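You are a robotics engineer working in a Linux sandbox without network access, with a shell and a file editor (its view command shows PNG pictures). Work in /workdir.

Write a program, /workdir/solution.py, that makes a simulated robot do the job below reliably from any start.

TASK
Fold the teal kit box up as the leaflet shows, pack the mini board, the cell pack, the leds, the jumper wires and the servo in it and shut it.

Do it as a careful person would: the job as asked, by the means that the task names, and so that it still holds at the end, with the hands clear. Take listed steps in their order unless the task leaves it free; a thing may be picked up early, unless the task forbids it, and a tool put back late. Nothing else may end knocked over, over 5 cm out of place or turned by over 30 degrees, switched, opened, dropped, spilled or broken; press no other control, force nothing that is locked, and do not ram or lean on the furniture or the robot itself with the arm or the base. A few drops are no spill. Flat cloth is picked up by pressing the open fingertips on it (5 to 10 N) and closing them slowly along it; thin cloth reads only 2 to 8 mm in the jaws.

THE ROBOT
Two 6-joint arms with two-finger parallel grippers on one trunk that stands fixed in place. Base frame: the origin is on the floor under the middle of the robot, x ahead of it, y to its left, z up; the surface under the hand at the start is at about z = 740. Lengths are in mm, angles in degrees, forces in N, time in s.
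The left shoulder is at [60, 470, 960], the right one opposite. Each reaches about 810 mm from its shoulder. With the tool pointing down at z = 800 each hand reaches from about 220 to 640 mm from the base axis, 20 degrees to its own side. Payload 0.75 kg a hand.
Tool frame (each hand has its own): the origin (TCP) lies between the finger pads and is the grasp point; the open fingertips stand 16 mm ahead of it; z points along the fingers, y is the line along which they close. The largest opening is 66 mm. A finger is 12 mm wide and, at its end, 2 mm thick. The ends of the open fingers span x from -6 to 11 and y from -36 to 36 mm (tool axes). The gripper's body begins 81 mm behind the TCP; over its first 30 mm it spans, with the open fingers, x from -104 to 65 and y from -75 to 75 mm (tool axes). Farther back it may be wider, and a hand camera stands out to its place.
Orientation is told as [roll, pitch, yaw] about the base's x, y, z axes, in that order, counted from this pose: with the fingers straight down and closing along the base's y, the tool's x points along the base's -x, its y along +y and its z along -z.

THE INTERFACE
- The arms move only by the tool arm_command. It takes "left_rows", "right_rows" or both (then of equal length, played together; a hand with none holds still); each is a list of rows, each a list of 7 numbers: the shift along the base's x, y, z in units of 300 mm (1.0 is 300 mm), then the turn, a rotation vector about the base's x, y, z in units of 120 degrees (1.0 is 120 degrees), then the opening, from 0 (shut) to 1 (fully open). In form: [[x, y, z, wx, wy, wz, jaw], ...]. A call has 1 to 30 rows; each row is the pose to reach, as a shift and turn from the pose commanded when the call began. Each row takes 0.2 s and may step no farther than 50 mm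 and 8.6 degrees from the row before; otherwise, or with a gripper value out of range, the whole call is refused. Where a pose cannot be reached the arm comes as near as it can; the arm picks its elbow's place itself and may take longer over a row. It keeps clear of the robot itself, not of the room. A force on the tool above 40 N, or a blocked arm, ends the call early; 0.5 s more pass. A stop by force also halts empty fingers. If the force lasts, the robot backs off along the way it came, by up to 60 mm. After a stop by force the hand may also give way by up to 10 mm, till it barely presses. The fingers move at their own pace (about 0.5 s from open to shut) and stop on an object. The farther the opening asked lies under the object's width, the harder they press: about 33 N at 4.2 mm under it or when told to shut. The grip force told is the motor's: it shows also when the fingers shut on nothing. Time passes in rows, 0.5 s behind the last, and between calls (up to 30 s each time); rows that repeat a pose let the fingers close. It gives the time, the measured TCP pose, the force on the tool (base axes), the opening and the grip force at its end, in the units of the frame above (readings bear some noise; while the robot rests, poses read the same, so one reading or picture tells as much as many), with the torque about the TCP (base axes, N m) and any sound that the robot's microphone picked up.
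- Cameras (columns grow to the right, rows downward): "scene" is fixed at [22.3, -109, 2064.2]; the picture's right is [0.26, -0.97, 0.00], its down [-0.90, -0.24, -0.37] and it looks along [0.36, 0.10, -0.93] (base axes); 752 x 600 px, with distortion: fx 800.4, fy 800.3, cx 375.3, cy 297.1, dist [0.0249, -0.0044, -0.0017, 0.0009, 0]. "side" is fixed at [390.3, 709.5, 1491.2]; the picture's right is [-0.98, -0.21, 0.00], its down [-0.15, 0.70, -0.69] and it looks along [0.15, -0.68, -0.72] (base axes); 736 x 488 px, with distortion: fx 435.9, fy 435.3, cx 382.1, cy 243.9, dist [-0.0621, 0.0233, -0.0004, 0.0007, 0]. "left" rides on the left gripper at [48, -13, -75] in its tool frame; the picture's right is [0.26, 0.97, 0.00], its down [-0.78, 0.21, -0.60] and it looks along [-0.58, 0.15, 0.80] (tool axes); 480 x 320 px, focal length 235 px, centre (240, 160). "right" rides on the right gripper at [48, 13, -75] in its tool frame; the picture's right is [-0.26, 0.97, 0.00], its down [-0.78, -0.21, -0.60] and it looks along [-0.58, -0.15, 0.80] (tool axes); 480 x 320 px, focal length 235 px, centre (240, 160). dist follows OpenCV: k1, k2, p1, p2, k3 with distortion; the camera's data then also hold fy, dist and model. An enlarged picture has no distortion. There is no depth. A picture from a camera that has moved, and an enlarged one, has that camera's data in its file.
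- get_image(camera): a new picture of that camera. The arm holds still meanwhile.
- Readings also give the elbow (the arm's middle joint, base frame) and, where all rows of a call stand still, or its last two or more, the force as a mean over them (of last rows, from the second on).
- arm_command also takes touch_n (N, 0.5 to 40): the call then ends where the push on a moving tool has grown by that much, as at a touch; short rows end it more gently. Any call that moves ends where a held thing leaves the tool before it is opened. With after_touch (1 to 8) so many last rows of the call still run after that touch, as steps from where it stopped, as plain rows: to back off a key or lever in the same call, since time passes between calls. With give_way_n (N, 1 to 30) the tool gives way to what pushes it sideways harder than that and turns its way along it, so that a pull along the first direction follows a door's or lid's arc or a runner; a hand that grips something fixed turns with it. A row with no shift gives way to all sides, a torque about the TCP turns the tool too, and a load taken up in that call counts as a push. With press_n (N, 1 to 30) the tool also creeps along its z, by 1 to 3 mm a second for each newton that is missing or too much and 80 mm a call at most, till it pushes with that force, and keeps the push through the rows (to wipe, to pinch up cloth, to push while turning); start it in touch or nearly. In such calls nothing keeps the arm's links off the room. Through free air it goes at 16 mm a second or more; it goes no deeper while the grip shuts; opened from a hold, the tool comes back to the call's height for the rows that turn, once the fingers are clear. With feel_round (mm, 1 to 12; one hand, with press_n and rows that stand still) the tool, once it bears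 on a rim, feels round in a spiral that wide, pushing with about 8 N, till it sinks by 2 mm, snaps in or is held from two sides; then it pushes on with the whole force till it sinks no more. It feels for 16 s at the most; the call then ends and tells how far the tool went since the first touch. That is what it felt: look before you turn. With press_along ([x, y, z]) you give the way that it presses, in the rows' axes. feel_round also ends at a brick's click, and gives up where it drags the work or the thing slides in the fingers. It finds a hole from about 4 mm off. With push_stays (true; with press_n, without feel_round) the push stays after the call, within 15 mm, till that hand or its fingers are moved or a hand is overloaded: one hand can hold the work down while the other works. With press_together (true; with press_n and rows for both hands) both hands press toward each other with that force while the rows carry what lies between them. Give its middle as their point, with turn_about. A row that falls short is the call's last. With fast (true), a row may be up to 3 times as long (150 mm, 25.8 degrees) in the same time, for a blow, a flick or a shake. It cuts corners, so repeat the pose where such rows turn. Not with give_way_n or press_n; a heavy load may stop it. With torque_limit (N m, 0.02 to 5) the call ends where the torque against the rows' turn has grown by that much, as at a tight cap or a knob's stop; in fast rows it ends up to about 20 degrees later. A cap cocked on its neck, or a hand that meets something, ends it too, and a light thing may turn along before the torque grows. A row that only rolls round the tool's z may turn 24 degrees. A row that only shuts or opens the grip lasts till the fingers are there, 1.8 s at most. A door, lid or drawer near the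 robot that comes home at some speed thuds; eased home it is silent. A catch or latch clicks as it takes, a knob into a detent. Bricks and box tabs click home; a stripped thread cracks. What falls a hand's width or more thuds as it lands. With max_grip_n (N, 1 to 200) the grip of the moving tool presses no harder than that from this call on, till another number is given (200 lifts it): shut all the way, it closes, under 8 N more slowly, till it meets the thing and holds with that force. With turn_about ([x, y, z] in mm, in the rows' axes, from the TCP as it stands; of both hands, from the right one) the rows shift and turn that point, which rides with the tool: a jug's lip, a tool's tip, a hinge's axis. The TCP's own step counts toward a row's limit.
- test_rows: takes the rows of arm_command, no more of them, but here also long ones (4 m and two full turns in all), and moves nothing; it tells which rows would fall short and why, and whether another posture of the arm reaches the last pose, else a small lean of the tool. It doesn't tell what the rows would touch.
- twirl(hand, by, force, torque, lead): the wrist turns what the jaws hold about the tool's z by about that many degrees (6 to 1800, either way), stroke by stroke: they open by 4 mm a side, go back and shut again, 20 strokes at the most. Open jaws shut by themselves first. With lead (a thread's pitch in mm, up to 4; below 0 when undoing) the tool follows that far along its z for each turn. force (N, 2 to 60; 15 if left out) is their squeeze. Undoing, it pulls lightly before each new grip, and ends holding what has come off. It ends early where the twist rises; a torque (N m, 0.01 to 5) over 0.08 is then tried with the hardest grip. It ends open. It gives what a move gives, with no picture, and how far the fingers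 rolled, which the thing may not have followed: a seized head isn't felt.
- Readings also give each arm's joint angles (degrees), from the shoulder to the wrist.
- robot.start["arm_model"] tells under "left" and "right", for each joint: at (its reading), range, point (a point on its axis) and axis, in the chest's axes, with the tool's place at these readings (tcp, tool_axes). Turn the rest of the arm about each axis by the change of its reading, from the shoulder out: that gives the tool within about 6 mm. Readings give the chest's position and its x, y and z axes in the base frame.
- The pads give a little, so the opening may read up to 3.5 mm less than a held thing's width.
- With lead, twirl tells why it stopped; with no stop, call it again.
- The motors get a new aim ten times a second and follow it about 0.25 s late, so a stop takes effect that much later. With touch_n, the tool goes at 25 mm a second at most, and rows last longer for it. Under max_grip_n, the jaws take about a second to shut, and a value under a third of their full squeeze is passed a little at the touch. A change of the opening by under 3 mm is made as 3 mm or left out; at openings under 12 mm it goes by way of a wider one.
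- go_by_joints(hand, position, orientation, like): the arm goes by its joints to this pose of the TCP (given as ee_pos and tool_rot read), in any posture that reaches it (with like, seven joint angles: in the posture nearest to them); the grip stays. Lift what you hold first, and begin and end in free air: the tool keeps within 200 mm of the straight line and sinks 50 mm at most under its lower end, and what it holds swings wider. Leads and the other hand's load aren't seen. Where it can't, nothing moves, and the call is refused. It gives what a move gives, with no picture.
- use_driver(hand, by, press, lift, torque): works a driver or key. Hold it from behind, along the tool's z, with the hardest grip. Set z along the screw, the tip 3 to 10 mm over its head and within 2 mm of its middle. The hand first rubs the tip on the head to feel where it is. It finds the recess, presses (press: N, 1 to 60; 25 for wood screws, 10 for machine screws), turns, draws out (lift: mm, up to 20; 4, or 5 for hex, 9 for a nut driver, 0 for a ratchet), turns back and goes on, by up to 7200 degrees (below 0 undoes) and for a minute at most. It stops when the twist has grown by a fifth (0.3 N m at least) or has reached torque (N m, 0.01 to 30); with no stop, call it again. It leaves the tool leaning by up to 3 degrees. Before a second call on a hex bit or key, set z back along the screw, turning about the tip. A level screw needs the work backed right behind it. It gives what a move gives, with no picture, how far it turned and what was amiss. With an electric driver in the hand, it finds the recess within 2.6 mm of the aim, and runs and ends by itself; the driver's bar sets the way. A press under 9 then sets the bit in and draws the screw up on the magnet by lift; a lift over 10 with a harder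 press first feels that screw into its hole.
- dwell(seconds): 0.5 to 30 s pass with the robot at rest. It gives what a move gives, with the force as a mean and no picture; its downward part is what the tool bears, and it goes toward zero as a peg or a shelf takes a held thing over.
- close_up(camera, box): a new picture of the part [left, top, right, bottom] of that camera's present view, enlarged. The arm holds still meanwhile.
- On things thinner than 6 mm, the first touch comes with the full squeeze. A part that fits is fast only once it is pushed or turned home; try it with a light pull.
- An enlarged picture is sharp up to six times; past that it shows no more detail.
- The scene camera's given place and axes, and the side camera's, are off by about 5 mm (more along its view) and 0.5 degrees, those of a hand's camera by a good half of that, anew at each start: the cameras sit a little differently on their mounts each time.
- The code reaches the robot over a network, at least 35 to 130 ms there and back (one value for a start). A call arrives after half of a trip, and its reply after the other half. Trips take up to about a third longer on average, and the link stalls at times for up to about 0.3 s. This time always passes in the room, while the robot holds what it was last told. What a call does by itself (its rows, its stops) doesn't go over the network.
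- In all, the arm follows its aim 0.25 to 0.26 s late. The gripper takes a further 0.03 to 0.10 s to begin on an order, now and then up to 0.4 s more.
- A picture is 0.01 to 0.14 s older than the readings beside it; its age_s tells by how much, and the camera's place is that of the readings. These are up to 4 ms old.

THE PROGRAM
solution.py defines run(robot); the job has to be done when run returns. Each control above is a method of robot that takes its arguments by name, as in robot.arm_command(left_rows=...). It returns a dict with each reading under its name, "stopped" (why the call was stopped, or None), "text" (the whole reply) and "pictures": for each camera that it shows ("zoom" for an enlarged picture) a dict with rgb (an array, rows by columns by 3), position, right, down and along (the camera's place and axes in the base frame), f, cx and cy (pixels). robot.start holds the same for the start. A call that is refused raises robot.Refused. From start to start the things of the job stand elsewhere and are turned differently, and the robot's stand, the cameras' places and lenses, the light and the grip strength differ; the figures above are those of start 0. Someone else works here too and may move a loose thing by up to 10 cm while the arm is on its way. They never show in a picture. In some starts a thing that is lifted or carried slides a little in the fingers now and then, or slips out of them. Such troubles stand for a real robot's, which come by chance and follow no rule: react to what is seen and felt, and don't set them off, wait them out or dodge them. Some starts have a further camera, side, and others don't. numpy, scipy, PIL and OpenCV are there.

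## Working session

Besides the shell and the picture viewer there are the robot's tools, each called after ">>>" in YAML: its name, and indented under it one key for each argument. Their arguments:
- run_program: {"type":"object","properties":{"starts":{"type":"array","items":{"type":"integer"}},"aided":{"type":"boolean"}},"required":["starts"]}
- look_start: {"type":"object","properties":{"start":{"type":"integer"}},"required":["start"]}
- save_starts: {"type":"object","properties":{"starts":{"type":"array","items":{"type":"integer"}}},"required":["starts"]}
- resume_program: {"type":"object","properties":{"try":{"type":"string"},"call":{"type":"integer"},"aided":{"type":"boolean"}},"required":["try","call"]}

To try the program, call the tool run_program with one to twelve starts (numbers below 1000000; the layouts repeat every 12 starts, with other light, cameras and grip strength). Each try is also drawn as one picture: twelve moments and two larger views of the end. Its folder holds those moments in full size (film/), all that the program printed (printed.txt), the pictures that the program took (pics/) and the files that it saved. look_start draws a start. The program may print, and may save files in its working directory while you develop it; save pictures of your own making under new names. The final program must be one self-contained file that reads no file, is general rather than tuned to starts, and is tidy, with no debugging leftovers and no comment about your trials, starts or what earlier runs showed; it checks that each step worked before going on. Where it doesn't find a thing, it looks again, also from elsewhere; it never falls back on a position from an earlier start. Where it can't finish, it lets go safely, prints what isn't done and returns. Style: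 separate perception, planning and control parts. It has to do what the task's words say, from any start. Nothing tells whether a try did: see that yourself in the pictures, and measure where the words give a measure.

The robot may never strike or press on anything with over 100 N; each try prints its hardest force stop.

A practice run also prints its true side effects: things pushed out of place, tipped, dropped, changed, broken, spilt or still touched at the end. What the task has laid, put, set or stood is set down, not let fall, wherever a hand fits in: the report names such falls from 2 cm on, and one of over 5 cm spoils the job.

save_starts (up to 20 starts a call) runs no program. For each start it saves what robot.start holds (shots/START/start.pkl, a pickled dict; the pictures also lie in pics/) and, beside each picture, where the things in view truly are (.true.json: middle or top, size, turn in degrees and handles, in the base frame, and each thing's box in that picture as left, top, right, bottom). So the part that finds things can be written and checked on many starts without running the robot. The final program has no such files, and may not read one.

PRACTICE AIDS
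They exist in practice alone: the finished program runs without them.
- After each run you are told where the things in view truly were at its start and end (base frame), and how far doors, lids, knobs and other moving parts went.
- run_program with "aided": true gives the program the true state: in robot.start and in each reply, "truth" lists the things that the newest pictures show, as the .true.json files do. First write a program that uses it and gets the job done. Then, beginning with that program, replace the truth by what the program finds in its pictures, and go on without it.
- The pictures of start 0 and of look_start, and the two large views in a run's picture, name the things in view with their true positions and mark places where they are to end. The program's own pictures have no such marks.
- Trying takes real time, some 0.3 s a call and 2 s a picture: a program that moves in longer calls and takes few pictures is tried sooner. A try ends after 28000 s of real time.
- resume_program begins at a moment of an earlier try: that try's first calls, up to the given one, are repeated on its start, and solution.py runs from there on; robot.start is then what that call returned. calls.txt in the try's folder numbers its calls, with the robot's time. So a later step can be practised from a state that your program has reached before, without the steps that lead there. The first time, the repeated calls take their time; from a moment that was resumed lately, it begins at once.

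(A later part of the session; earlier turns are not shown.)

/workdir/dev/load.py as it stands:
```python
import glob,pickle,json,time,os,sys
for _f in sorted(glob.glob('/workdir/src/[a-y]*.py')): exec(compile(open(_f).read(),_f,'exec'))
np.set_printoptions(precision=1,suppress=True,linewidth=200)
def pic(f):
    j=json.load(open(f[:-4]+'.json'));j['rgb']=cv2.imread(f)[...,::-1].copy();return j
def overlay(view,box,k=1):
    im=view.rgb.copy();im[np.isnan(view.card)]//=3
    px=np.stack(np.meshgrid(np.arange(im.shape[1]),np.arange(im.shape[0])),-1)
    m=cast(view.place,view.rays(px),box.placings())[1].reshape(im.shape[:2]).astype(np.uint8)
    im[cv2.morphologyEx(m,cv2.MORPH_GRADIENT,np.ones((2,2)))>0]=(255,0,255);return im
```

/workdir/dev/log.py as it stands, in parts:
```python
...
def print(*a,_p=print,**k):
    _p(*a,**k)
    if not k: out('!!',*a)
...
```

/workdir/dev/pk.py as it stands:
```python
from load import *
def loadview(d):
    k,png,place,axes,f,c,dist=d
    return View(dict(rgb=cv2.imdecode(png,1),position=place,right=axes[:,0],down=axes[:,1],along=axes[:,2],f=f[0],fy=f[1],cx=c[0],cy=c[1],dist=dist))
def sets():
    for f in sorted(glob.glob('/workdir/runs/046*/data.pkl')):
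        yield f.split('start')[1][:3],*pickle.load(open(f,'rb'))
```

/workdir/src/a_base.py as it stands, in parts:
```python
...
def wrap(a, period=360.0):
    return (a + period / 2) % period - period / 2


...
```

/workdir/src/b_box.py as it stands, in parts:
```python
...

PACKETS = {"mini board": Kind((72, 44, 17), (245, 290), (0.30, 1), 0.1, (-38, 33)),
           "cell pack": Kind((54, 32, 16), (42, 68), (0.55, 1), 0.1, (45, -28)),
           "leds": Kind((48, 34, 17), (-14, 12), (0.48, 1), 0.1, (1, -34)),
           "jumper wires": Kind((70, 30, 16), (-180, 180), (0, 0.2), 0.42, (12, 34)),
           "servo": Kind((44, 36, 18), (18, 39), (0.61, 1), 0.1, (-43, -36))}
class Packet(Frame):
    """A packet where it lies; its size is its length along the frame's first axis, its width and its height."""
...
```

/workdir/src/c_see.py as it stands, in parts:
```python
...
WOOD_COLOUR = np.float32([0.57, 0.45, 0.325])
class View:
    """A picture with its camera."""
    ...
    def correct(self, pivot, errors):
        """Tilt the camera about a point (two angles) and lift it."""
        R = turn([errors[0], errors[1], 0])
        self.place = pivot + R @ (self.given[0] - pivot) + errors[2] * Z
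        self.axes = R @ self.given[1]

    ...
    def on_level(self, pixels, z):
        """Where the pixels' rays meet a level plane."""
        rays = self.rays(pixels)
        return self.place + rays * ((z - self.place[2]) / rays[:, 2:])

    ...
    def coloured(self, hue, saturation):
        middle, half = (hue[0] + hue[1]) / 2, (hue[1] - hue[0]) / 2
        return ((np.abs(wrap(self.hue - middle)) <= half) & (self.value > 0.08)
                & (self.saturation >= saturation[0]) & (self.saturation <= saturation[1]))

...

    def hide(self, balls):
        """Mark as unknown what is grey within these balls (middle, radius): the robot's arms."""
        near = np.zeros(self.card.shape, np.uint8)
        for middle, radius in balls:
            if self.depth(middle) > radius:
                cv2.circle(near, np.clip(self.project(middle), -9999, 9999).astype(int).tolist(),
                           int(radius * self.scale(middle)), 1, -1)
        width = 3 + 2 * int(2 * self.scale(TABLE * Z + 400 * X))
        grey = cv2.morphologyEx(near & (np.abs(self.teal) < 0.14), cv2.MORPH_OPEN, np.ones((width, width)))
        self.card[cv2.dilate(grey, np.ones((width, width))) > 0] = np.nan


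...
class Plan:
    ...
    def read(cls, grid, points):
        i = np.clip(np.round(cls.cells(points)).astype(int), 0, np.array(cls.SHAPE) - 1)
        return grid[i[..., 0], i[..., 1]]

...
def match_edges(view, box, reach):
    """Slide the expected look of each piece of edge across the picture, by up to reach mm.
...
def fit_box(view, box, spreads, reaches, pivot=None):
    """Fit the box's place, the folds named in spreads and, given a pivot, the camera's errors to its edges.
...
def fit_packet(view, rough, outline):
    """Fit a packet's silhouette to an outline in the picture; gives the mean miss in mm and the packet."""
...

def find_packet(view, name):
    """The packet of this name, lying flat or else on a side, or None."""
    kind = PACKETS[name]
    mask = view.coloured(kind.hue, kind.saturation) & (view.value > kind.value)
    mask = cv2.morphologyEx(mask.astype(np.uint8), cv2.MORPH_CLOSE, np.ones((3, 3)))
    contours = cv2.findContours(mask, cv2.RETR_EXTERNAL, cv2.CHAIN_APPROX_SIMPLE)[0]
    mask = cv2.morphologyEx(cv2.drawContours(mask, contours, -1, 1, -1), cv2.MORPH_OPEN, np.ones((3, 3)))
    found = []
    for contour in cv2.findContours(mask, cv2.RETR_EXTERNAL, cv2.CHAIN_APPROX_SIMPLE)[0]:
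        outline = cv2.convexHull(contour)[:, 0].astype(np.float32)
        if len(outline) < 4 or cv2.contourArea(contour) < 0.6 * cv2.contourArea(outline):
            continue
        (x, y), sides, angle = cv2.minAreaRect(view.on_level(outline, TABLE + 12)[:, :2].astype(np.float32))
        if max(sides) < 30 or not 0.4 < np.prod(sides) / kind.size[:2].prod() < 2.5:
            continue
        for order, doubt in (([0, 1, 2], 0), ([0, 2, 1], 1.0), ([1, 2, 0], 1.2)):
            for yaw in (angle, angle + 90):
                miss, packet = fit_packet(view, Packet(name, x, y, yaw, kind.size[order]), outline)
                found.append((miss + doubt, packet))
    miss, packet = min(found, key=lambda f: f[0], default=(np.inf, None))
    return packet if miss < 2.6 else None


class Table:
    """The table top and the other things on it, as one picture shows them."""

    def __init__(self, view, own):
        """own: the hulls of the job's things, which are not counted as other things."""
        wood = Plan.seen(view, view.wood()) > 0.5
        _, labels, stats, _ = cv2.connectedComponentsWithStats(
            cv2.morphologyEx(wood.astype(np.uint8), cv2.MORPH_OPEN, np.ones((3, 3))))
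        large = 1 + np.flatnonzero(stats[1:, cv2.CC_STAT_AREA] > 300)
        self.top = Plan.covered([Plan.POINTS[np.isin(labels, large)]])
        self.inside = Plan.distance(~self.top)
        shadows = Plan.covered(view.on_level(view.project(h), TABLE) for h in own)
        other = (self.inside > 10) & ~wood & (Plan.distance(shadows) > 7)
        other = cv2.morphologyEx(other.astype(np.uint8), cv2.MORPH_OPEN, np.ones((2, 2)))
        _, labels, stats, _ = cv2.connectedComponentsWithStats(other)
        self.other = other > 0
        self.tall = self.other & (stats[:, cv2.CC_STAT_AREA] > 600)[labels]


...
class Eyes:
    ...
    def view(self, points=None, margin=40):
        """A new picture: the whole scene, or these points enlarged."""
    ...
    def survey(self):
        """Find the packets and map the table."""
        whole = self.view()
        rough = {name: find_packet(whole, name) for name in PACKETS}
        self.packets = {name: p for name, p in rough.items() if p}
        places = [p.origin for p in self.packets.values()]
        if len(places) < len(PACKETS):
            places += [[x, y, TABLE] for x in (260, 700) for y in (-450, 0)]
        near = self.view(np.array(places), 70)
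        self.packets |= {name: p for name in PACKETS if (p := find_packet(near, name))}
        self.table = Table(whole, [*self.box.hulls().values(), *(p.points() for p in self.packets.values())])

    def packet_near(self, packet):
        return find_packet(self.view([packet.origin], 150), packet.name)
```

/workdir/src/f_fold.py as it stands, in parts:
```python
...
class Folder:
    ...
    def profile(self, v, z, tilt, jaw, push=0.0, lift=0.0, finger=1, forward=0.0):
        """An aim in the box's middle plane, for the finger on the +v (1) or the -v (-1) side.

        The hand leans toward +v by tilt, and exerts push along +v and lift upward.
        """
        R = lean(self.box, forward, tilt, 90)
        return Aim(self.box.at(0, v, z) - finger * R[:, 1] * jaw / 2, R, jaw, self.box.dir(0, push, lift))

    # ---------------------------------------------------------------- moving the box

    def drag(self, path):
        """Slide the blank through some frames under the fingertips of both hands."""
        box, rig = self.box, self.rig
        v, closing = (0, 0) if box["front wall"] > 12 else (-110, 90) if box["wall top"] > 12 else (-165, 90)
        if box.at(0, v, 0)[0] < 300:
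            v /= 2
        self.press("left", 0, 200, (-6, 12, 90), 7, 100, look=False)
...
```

View /tmp/a.png

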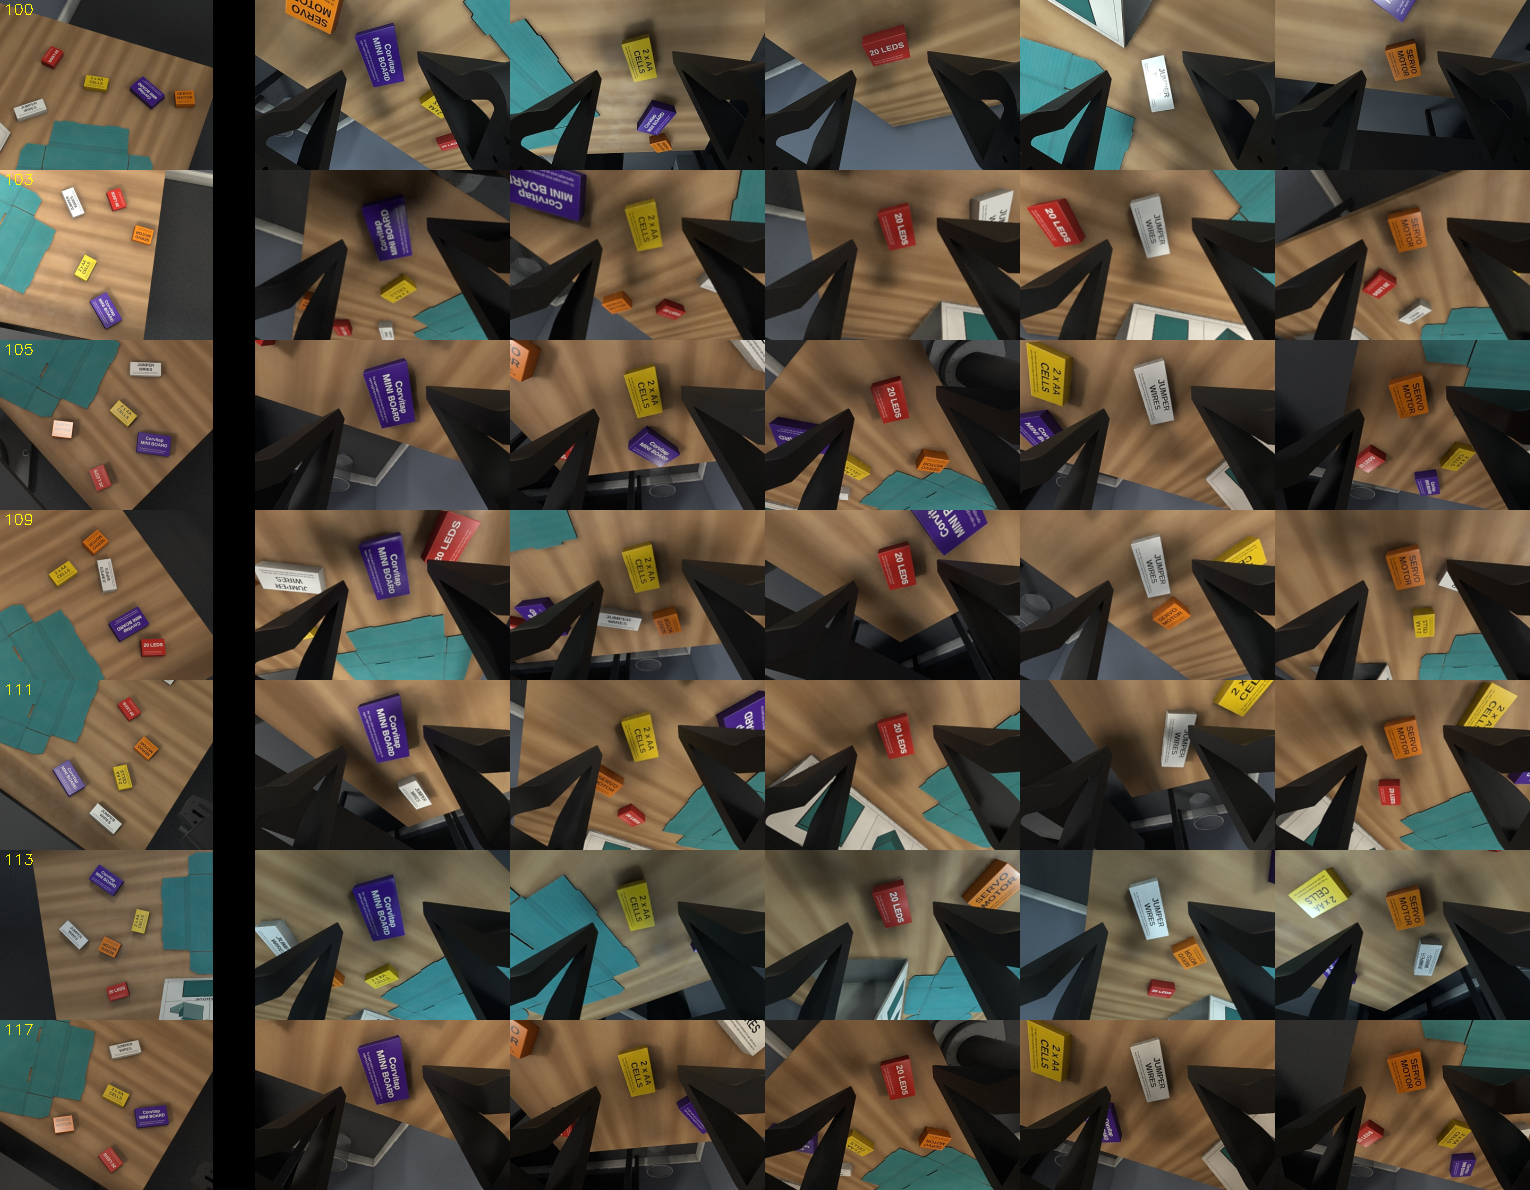

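```bash
cd /workdir && python3 - <<'E'
s=open('src/c_see.py').read()
a=s.index('def find_packet(view, name):');b=s.index('class Table:')
s=s[:a]+'''def blobs(mask, width):
    """The convex outlines of the patches in a mask, with holes filled and what is narrower than width left out."""
    mask = cv2.morphologyEx(mask.astype(np.uint8), cv2.MORPH_CLOSE, np.ones((3, 3)))
    contours = cv2.findContours(mask, cv2.RETR_EXTERNAL, cv2.CHAIN_APPROX_SIMPLE)[0]
    mask = cv2.morphologyEx(cv2.drawContours(mask, contours, -1, 1, -1), cv2.MORPH_OPEN, np.ones((width, width)))
    for contour in cv2.findContours(mask, cv2.RETR_EXTERNAL, cv2.CHAIN_APPROX_SIMPLE)[0]:
        outline = cv2.convexHull(contour)[:, 0].astype(np.float32)
        if len(outline) >= 4 and cv2.contourArea(contour) > 0.6 * cv2.contourArea(outline):
            yield outline


def as_packet(view, name, outline):
    """The ways in which an outline could be this packet, lying flat or else on a side, each with its miss."""
    size = PACKETS[name].size
    (x, y), sides, angle = cv2.minAreaRect(view.on_level(outline, TABLE + 12)[:, :2].astype(np.float32))
    if max(sides) > 30 and 0.4 < np.prod(sides) / size[:2].prod() < 2.5:
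        for order, doubt in (([0, 1, 2], 0), ([0, 2, 1], 1.2), ([1, 2, 0], 1.4)):
            for yaw in (angle, angle + 90):
                miss, packet = fit_packet(view, Packet(name, x, y, yaw, size[order]), outline)
                yield miss + doubt, packet


def find_packets(view):
    """The packets in a picture, by name: known by their colours or, where glare bleaches them, by their outlines."""
    found = []
    for name, kind in PACKETS.items():
        for outline in blobs(view.coloured(kind.hue, kind.saturation) & (view.value > kind.value), 3):
            found += as_packet(view, name, outline)
    for outline in blobs(view.outlined(), 3):
        inside = cv2.fillConvexPoly(np.zeros(view.card.shape, np.uint8), outline.astype(np.int32), 1) > 0
        for name, kind in PACKETS.items():
            tinted = view.coloured(np.add(kind.hue, (-8, 8)), (0, kind.saturation[1])) & (view.value > 0.3)
            bleached = (view.saturation < 0.15) & (view.value > 0.7)
            if (tinted | bleached)[inside].mean() > 0.5:
                found += [(miss + 0.3, packet) for miss, packet in as_packet(view, name, outline)]
    packets = {}
    for miss, packet in sorted(found, key=lambda f: f[0]):
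        if miss < 2.6 and all(np.linalg.norm(packet.origin - p.origin) > 20 for p in packets.values()):
            packets.setdefault(packet.name, packet)
    return packets


'''+s[b:]
s=s.replace('''    def hide(self, balls):''','''    def outlined(self):
        """What is neither teal nor part of a wide smooth area."""
        scale = self.scale(self.on_level(self.centre, TABLE)[0])
        levels = np.uint8(60 * np.log1p(cv2.GaussianBlur(self.rgb, (0, 0), 1.0) / 6))
        edges = cv2.dilate(cv2.Canny(levels, 12, 30, L2gradient=True), np.ones((3, 3)))
        _, labels, stats, _ = cv2.connectedComponentsWithStats(255 - edges, connectivity=4)
        enclosed = (edges > 0) | (stats[:, cv2.CC_STAT_AREA] < 4000 * scale ** 2)[labels]
        mask = cv2.erode(enclosed.astype(np.uint8), np.ones((3, 3))) & (self.teal < 0.1)
        return cv2.morphologyEx(mask, cv2.MORPH_OPEN, cv2.getStructuringElement(2, (1 + 2 * int(4 * scale),) * 2))

    def hide(self, balls):''')
s=s.replace('''        rough = {name: find_packet(whole, name) for name in PACKETS}
        self.packets = {name: p for name, p in rough.items() if p}
''','''        self.packets = find_packets(whole)
''').replace('''        self.packets |= {name: p for name in PACKETS if (p := find_packet(near, name))}
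''','''        self.packets |= find_packets(near)
''').replace("return find_packet(self.view([packet.origin], 150), packet.name)","return find_packets(self.view([packet.origin], 150)).get(packet.name)")
open('src/c_see.py','w').write(s)
E
cat > dev/pk_test.py <<'E'
from pk import *
import sys
ims=[]
def rep(P,T,names):
    o=''
    for n in names:
        p=P.get(n)
        o+=' --------- ' if not p else ' %4.1f/%3.0f%s'%(np.linalg.norm(p.origin[:2]-T[n][:2]),wrap(p.yaw-T[n][2],180),' ' if (p.size==PACKETS[n].size).all() else '!')
    return o
for s,data,T,b in sets():
    for d in data[:3]:
        v=loadview(d);t=time.time();P=find_packets(v);print(s,d[0].ljust(5),rep(P,T,PACKETS),round(time.time()-t,1))
        if d[0]=='wide': im=v.rgb.copy();im[v.outlined()>0]//=3;ims.append(cv2.resize(im[...,::-1],(376,300)))
    print(s,'hand ',''.join(rep(find_packets(loadview(d)),T,[d[0]]) for d in data[3:]))
T={'mini board':(357,-92,90),'cell pack':(439,-147,87),'leds':(399,-156,91),'jumper wires':(406,-88,91),'servo':(352,-154,90)}
T={k:(v[0]+14.2,v[1]-7,v[2]) for k,v in T.items()}
for f in ('675_scene','676_zoom','677_zoom'):
    v=View(pic(glob.glob(f'/workdir/runs/044*/pics/{f}.png')[0]));v.correct(np.array([400,0,740]),[.2,.3,-.2]);print(f,rep(find_packets(v),T,PACKETS))
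im=v.rgb.copy();im[v.outlined()>0]//=3;ims.append(cv2.resize(im[...,::-1],(376,300)))
cv2.imwrite('/tmp/a.png',np.vstack([np.hstack(ims[:4]),np.hstack(ims[4:])]))
E
cd dev && python3 pk_test.py
```

```text
100 whole   0.9/  0   2.5/  0   3.2/ -0   3.2/ -1   0.8/ -0  2.6
100 near    1.6/ -0   1.3/ -0   2.1/  0   2.0/ -0   1.5/ -0  0.5
100 wide    1.2/ -1   1.7/ -1   2.5/ -0   2.5/ -1   1.1/ -1  0.6
100 hand    3.8/ -0   6.7/  1   4.9/  0   4.0/ -0   4.5/ -0 
103 whole   1.7/ -0   0.4/  2   0.6/ -2   0.9/  0   0.6/  0  2.0
103 near    1.5/ -1   0.6/  0   1.0/ -1   0.1/ -0   1.5/  0  0.4
103 wide    1.5/ -1   0.5/  1   0.8/ -1   0.6/ -0   1.1/  0  0.6
103 hand    2.5/ -1   2.1/ -1   2.5/ -0   0.8/ -1   2.2/ -1 
105 whole   4.9/  1   4.3/ -2   4.2/  0   5.1/ -1  ---------  2.9
105 near    4.6/  0   3.6/  0   4.2/  0   3.8/  1   2.8/  1  0.4
105 wide    4.6/  1   2.6/  2   4.3/  0   4.4/  1  ---------  0.7
105 hand    4.7/ -0   3.8/  0   3.7/  1   5.0/  0   3.3/ -0 
109 whole   1.2/ -2   1.4/ -1   1.2/ -1   1.9/  1   1.2/ -3  2.3
109 near    1.7/ -1   1.9/ -0   2.1/ -0   2.2/ -0   2.1/ -1  0.4
109 wide    1.4/ -2   1.5/ -1   1.6/ -1   2.1/  0   1.8/ -2  0.6
109 hand    1.7/ -1   2.8/  0   1.9/ -0   1.8/ -0   1.3/ -1 
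111 whole   1.0/  1   1.9/  1   1.9/ -0   1.9/  1   1.9/ -1  1.8
111 near    0.4/  0   1.3/  0   1.1/  0   1.5/  1   1.1/ -0  0.4
111 wide    0.9/  1   1.6/  0   1.6/  0   1.5/ -0   1.6/ -1  0.8
111 hand    1.6/ -0   2.8/  1   1.9/  1  29.9/-17   1.6/ -0 
113 whole   2.0/  0   0.5/  1   0.9/ -0   1.4/ -1   1.2/ -1  2.0
113 near    1.6/  0   0.3/  0   0.8/  0   0.7/ -0   1.4/ -0  0.3
113 wide    1.6/  0   0.5/  1   0.7/ -0   0.9/ -1   1.4/ -0  0.8
113 hand    0.6/  0   0.9/ -0   0.4/  0   0.5/ -0   0.9/ -1 
117 whole   1.1/ -1   0.2/  1   1.5/ -1   0.1/ -1   2.6/ 90  2.0
117 near    1.0/ -1   0.8/  0   1.2/ -1   1.2/ -1   1.2/ -1  0.5
117 wide    0.8/ -1   0.5/  0   1.2/ -1   0.7/ -1   1.2/ -1  0.8
117 hand    5.2/ -1   3.3/ -0   5.4/ -1   2.6/ -0   4.6/ -1 
675_scene  ---------  ---------  ---------   1.4/ -0  --------- 
676_zoom  ---------  ---------   1.4/ -1   1.3/ -1  402.6/ 81 
677_zoom   0.6/  1  ---------   1.4/  0   1.1/ -0   0.2/  0 
```

View /tmp/a.png

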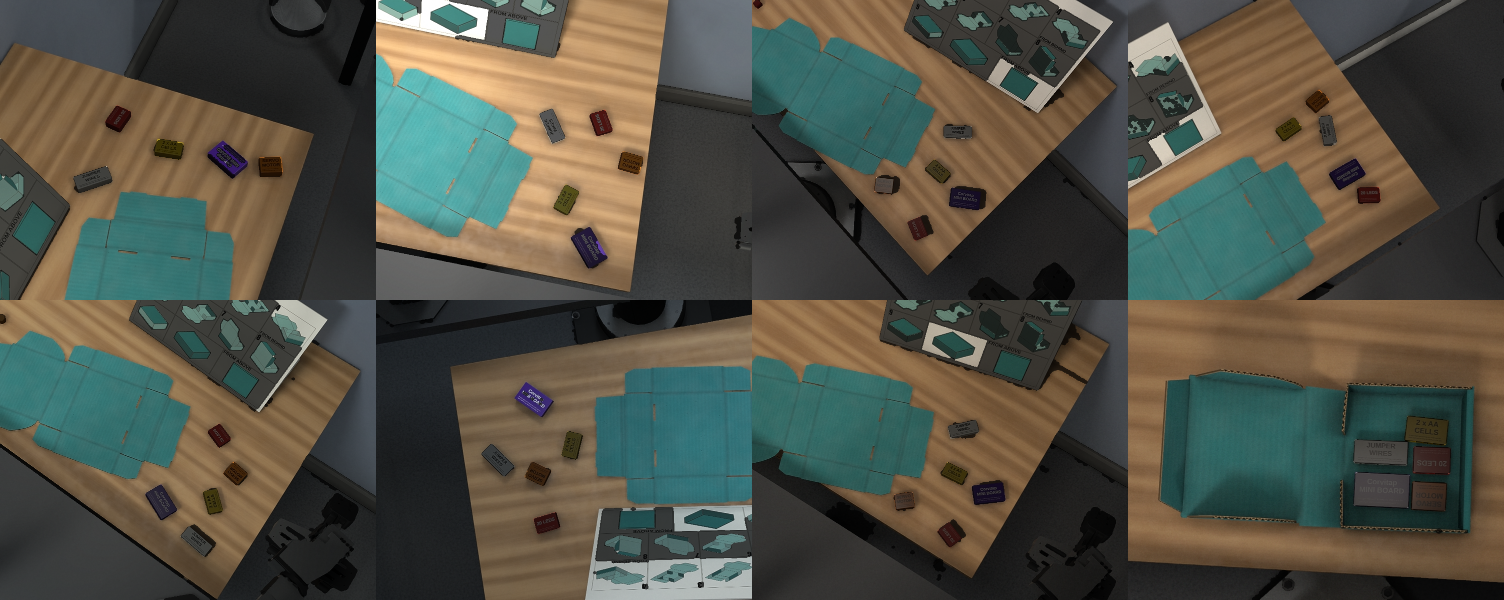

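```bash
cd /workdir && python3 - <<'E'
s=open('src/c_see.py').read()
a=s.index('    def outlined(self):');b=s.index('    def hide(self, balls):')
s=s[:a]+'''    def glare(self):
        """What is much brighter than the wood around it."""
        wood = self.wood().astype(np.float32)
        width = (int(150 * self.scale(self.on_level(self.centre, TABLE)[0])),) * 2
        around = (cv2.blur(self.value * wood, width) + 0.02 * WOOD_COLOUR[0]) / (cv2.blur(wood, width) + 0.02)
        return (self.value > 1.22 * around) & (self.teal < 0.08)

'''+s[b:]
a=s.index('def blobs(mask, width):');b=s.index('class Table:')
s=s[:a]+'''def outlines(mask):
    """The outlines of the mask's solid, roughly convex patches."""
    mask = cv2.morphologyEx(mask.astype(np.uint8), cv2.MORPH_CLOSE, np.ones((3, 3)))
    contours = cv2.findContours(mask, cv2.RETR_EXTERNAL, cv2.CHAIN_APPROX_SIMPLE)[0]
    mask = cv2.morphologyEx(cv2.drawContours(mask, contours, -1, 1, -1), cv2.MORPH_OPEN, np.ones((3, 3)))
    for contour in cv2.findContours(mask, cv2.RETR_EXTERNAL, cv2.CHAIN_APPROX_SIMPLE)[0]:
        outline = cv2.convexHull(contour)[:, 0].astype(np.float32)
        if len(outline) >= 4 and cv2.contourArea(contour) > 0.6 * cv2.contourArea(outline):
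            yield outline


def as_packet(view, name, outline):
    """The ways in which an outline could be this packet, lying flat or else on a side, each with its miss."""
    size = PACKETS[name].size
    (x, y), sides, angle = cv2.minAreaRect(view.on_level(outline, TABLE + 12)[:, :2].astype(np.float32))
    if max(sides) > 30 and 0.4 < np.prod(sides) / size[:2].prod() < 2.5:
        for order, doubt in (([0, 1, 2], 0), ([0, 2, 1], 1.2), ([1, 2, 0], 1.4)):
            for yaw in (angle, angle + 90):
                miss, packet = fit_packet(view, Packet(name, x, y, yaw, size[order]), outline)
                yield miss + doubt, packet


def find_packets(view):
    """The packets in a picture, by name. Glare may bleach a packet's top, so that only its size tells it."""
    glare, found = view.glare(), []
    for name, kind in PACKETS.items():
        plain = view.coloured(kind.hue, kind.saturation) & (view.value > kind.value)
        paled = glare & view.coloured(np.add(kind.hue, (-6, 6)), (0, kind.saturation[1]))
        for mask, doubt in ((plain, 0), (plain | paled, 0.2), (plain | glare, 0.9)):
            found += [(miss + doubt, p) for outline in outlines(mask) for miss, p in as_packet(view, name, outline)]
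    packets = {}
    for miss, packet in sorted(found, key=lambda f: f[0]):
        if miss < 2.6 and all(np.linalg.norm(packet.origin - p.origin) > 20 for p in packets.values()):
            packet.miss = miss
            packets.setdefault(packet.name, packet)
    return packets


'''+s[b:]
open('src/c_see.py','w').write(s)
s=open('src/b_box.py').read()
s=s.replace('(245, 290), (0.30, 1)','(240, 295), (0.16, 1)').replace('(42, 68), (0.55, 1)','(43, 68), (0.45, 1)').replace('(-14, 12), (0.48, 1)','(-16, 12), (0.33, 1)')
open('src/b_box.py','w').write(s)
E
cd dev && sed -i 's/v.outlined()>0/v.glare()/g; s/%3.0f%s/%3.0f%s%.1f/; s/else .!.)/else "!",p.miss)/; s/ --------- / ------------ /' pk_test.py && python3 pk_test.py
```

```text
100 whole   1.4/ -0 1.4  2.8/ -0 1.5  3.2/ -0 1.1  3.2/ -1 1.2  0.8/ -0 1.0 0.5
100 near    1.7/ -0 0.9  1.5/ -0 0.8  2.1/  0 1.0  2.0/ -0 0.7  1.5/ -0 0.6 0.5
100 wide    1.2/ -1 1.0  1.9/ -1 1.0  2.5/ -0 0.9  2.5/ -1 0.8  1.1/ -1 0.6 0.4
100 hand    3.9/ -0 1.2  7.1/ -0 1.4  4.9/  0 0.5  4.0/ -0 0.4  4.5/ -0 0.9
103 whole   1.5/ -1 1.2  0.6/  1 1.0  0.6/ -2 1.0  0.9/  0 1.0  0.6/  0 0.6 0.4
103 near    1.5/ -1 1.0  0.6/  0 0.7  1.0/ -1 0.8  0.1/ -0 0.7  1.5/  0 0.4 0.4
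103 wide    1.5/ -1 1.1  0.5/  1 0.6  0.8/ -1 0.7  0.6/ -0 0.8  1.1/  0 0.4 0.4
103 hand    2.5/ -1 0.9  2.2/ -1 0.4  2.5/ -0 0.7  0.8/ -1 0.4  2.2/ -1 0.6
105 whole   5.3/  1 0.9  4.1/ -1 1.5  4.3/  0 1.0  5.1/ -1 0.7  3.8/  2 1.4 0.7
105 near    4.6/  0 0.7  3.6/  1 0.7  4.2/  0 0.5  3.8/  1 0.6  3.0/  1 0.7 0.4
105 wide    4.9/  1 0.6  3.6/ -0 1.0  4.3/  0 0.8  4.4/  1 0.7  2.9/  1 0.7 0.5
105 hand    4.7/ -0 0.8  3.7/ -0 0.8  3.7/  1 0.8  5.0/  0 0.3  3.3/ -0 0.6
109 whole   1.0/ -2 1.2  1.3/ -1 1.2  1.2/ -1 1.0  1.9/  1 0.7  1.2/ -3 0.8 0.5
109 near    1.7/ -1 0.8  1.9/ -0 0.8  2.1/ -0 0.7  2.2/ -0 0.7  2.1/ -1 0.4 0.4
109 wide    1.3/ -2 1.0  1.5/ -1 0.8  1.6/ -1 1.0  2.1/  0 0.8  1.8/ -2 0.6 0.4
109 hand    1.7/ -1 0.8  2.9/  0 0.9  1.9/ -0 1.0  1.8/ -0 0.5  1.3/ -1 0.6
111 whole   0.9/  1 1.2  1.8/  1 0.9  1.9/ -0 1.0  1.9/  1 1.0  1.9/ -1 1.2 0.6
111 near    0.5/  0 0.8  1.4/  0 0.6  1.1/  0 0.8  1.5/  1 0.7  1.1/ -0 0.5 0.6
111 wide    0.8/  1 0.9  1.7/  0 0.7  1.6/  0 0.8  1.5/ -0 0.7  1.6/ -1 0.8 0.5
111 hand    1.6/ -1 0.5  3.0/  1 0.5  1.9/  1 0.6 29.9/-17 0.5  1.6/ -0 0.5
113 whole   1.6/ -0 1.2  0.8/  1 1.0  0.9/ -0 1.0  1.4/ -1 1.1  1.2/ -1 1.0 0.6
113 near    1.6/  0 0.9  0.3/  0 0.8  0.8/  0 0.8  0.7/ -0 0.9  1.4/ -0 0.6 0.4
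113 wide    1.7/  0 1.1  0.5/  0 0.9  0.7/ -0 0.8  0.9/ -1 1.0  1.4/ -0 0.7 0.4
113 hand    0.7/  0 0.8  2.4/ -0 1.6  0.4/  0 0.9  0.5/ -0 0.6  0.9/ -1 0.8
117 whole   0.8/ -1 0.8  0.4/  0 1.2  1.5/ -1 1.1  0.1/ -1 0.7  2.0/ -3 1.2 0.6
117 near    1.0/ -1 0.6  0.8/ -0 0.7  1.2/ -1 0.7  1.2/ -1 0.6  1.1/ -0 0.7 0.4
117 wide    0.9/ -1 0.7  0.5/  0 0.8  1.2/ -1 0.9  0.7/ -1 0.6  1.3/ -1 0.8 0.4
117 hand    5.2/ -1 0.5  3.4/ -0 0.5  5.4/ -1 1.1  2.6/ -0 0.2  4.6/ -1 0.7
675_scene   0.5/  2 1.9  1.2/ -1 1.3  0.8/  0 2.1  1.4/ -0 0.7  1.3/  0 1.1
676_zoom   0.8/  0 1.2  0.1/  0 0.9  0.6/ -0 1.2  1.3/ -1 0.5  0.9/  2 1.4
677_zoom   0.8/  1 1.3  0.2/ -0 0.6  0.7/  0 0.5  1.1/ -0 0.6  0.3/  1 1.3
```

```bash
cd /workdir/dev && python3 - <<'E'
from load import *
for d in sorted(glob.glob('../shots/*'),key=lambda d:int(d.split('/')[-1])):
    v=View(pic(d+'/pics/000_scene.png'));T={t['name']:t for t in json.load(open(d+'/pics/000_scene.true.json'))['things']}
    P=find_packets(v);o=''
    for n in PACKETS:
        if n in P:
            e=np.linalg.norm(P[n].origin[:2]-T[n]['centre'][:2]) if n in T else 999
            if e>22 or P[n].miss>1.8: o+=f' {n}: off {e:.0f} miss {P[n].miss:.1f};'
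        else: o+=f' no {n};'
    if o: print(d[9:],o)
K=pickle.load(open(glob.glob('../runs/044*/kept.pkl')[0],'rb'))
ims=[]
for f,k in(('677_zoom',627),('559_zoom',509)):
    v=View(pic(glob.glob(f'../runs/044*/pics/{f}.png')[0]));v.correct(np.array([400,0,740]),K[k]['errors']);b=Box(*K[k]['box']);print({n:round(a) for n,a in b.folds.items()})
    b,q,_=fit_box(v,b,{},(5,2));print(q)
    im=overlay(v,b);i,px,nn,ex=match_edges(v,b,2)
    for p in px: cv2.circle(im,tuple(p.astype(int).tolist()),2,(255,255,0),-1)
    ims.append(im[...,::-1])
cv2.imwrite('/tmp/a.png',np.hstack(ims))
E
```

```text
100  no mini board; cell pack: off 12 miss 1.8; no servo;
102  no mini board;
104  no mini board;
107  no mini board; leds: off 8 miss 2.5;
108  jumper wires: off 11 miss 2.3;
110  jumper wires: off 5 miss 2.5;
117  no mini board; no leds;
{'floor': 0, 'front wall': 89, 'wall top': 81, 'inner wall': 84, 'back wall': 26, 'lid': 0, 'tuck': 47, 'near tab': 0, 'near wall': 90, 'near wing': 91, 'near front ear': 88, 'near back ear': 87, 'far tab': 0, 'far wall': 91, 'far wing': 90, 'far front ear': 88, 'far back ear': 86}
0.5419222903885481
{'floor': 0, 'front wall': 90, 'wall top': 81, 'inner wall': 84, 'back wall': 28, 'lid': 1, 'tuck': 45, 'near tab': 0, 'near wall': 90, 'near wing': 91, 'near front ear': 88, 'near back ear': 86, 'far tab': 0, 'far wall': 92, 'far wing': 90, 'far front ear': 88, 'far back ear': 86}
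0.6539235412474849
```

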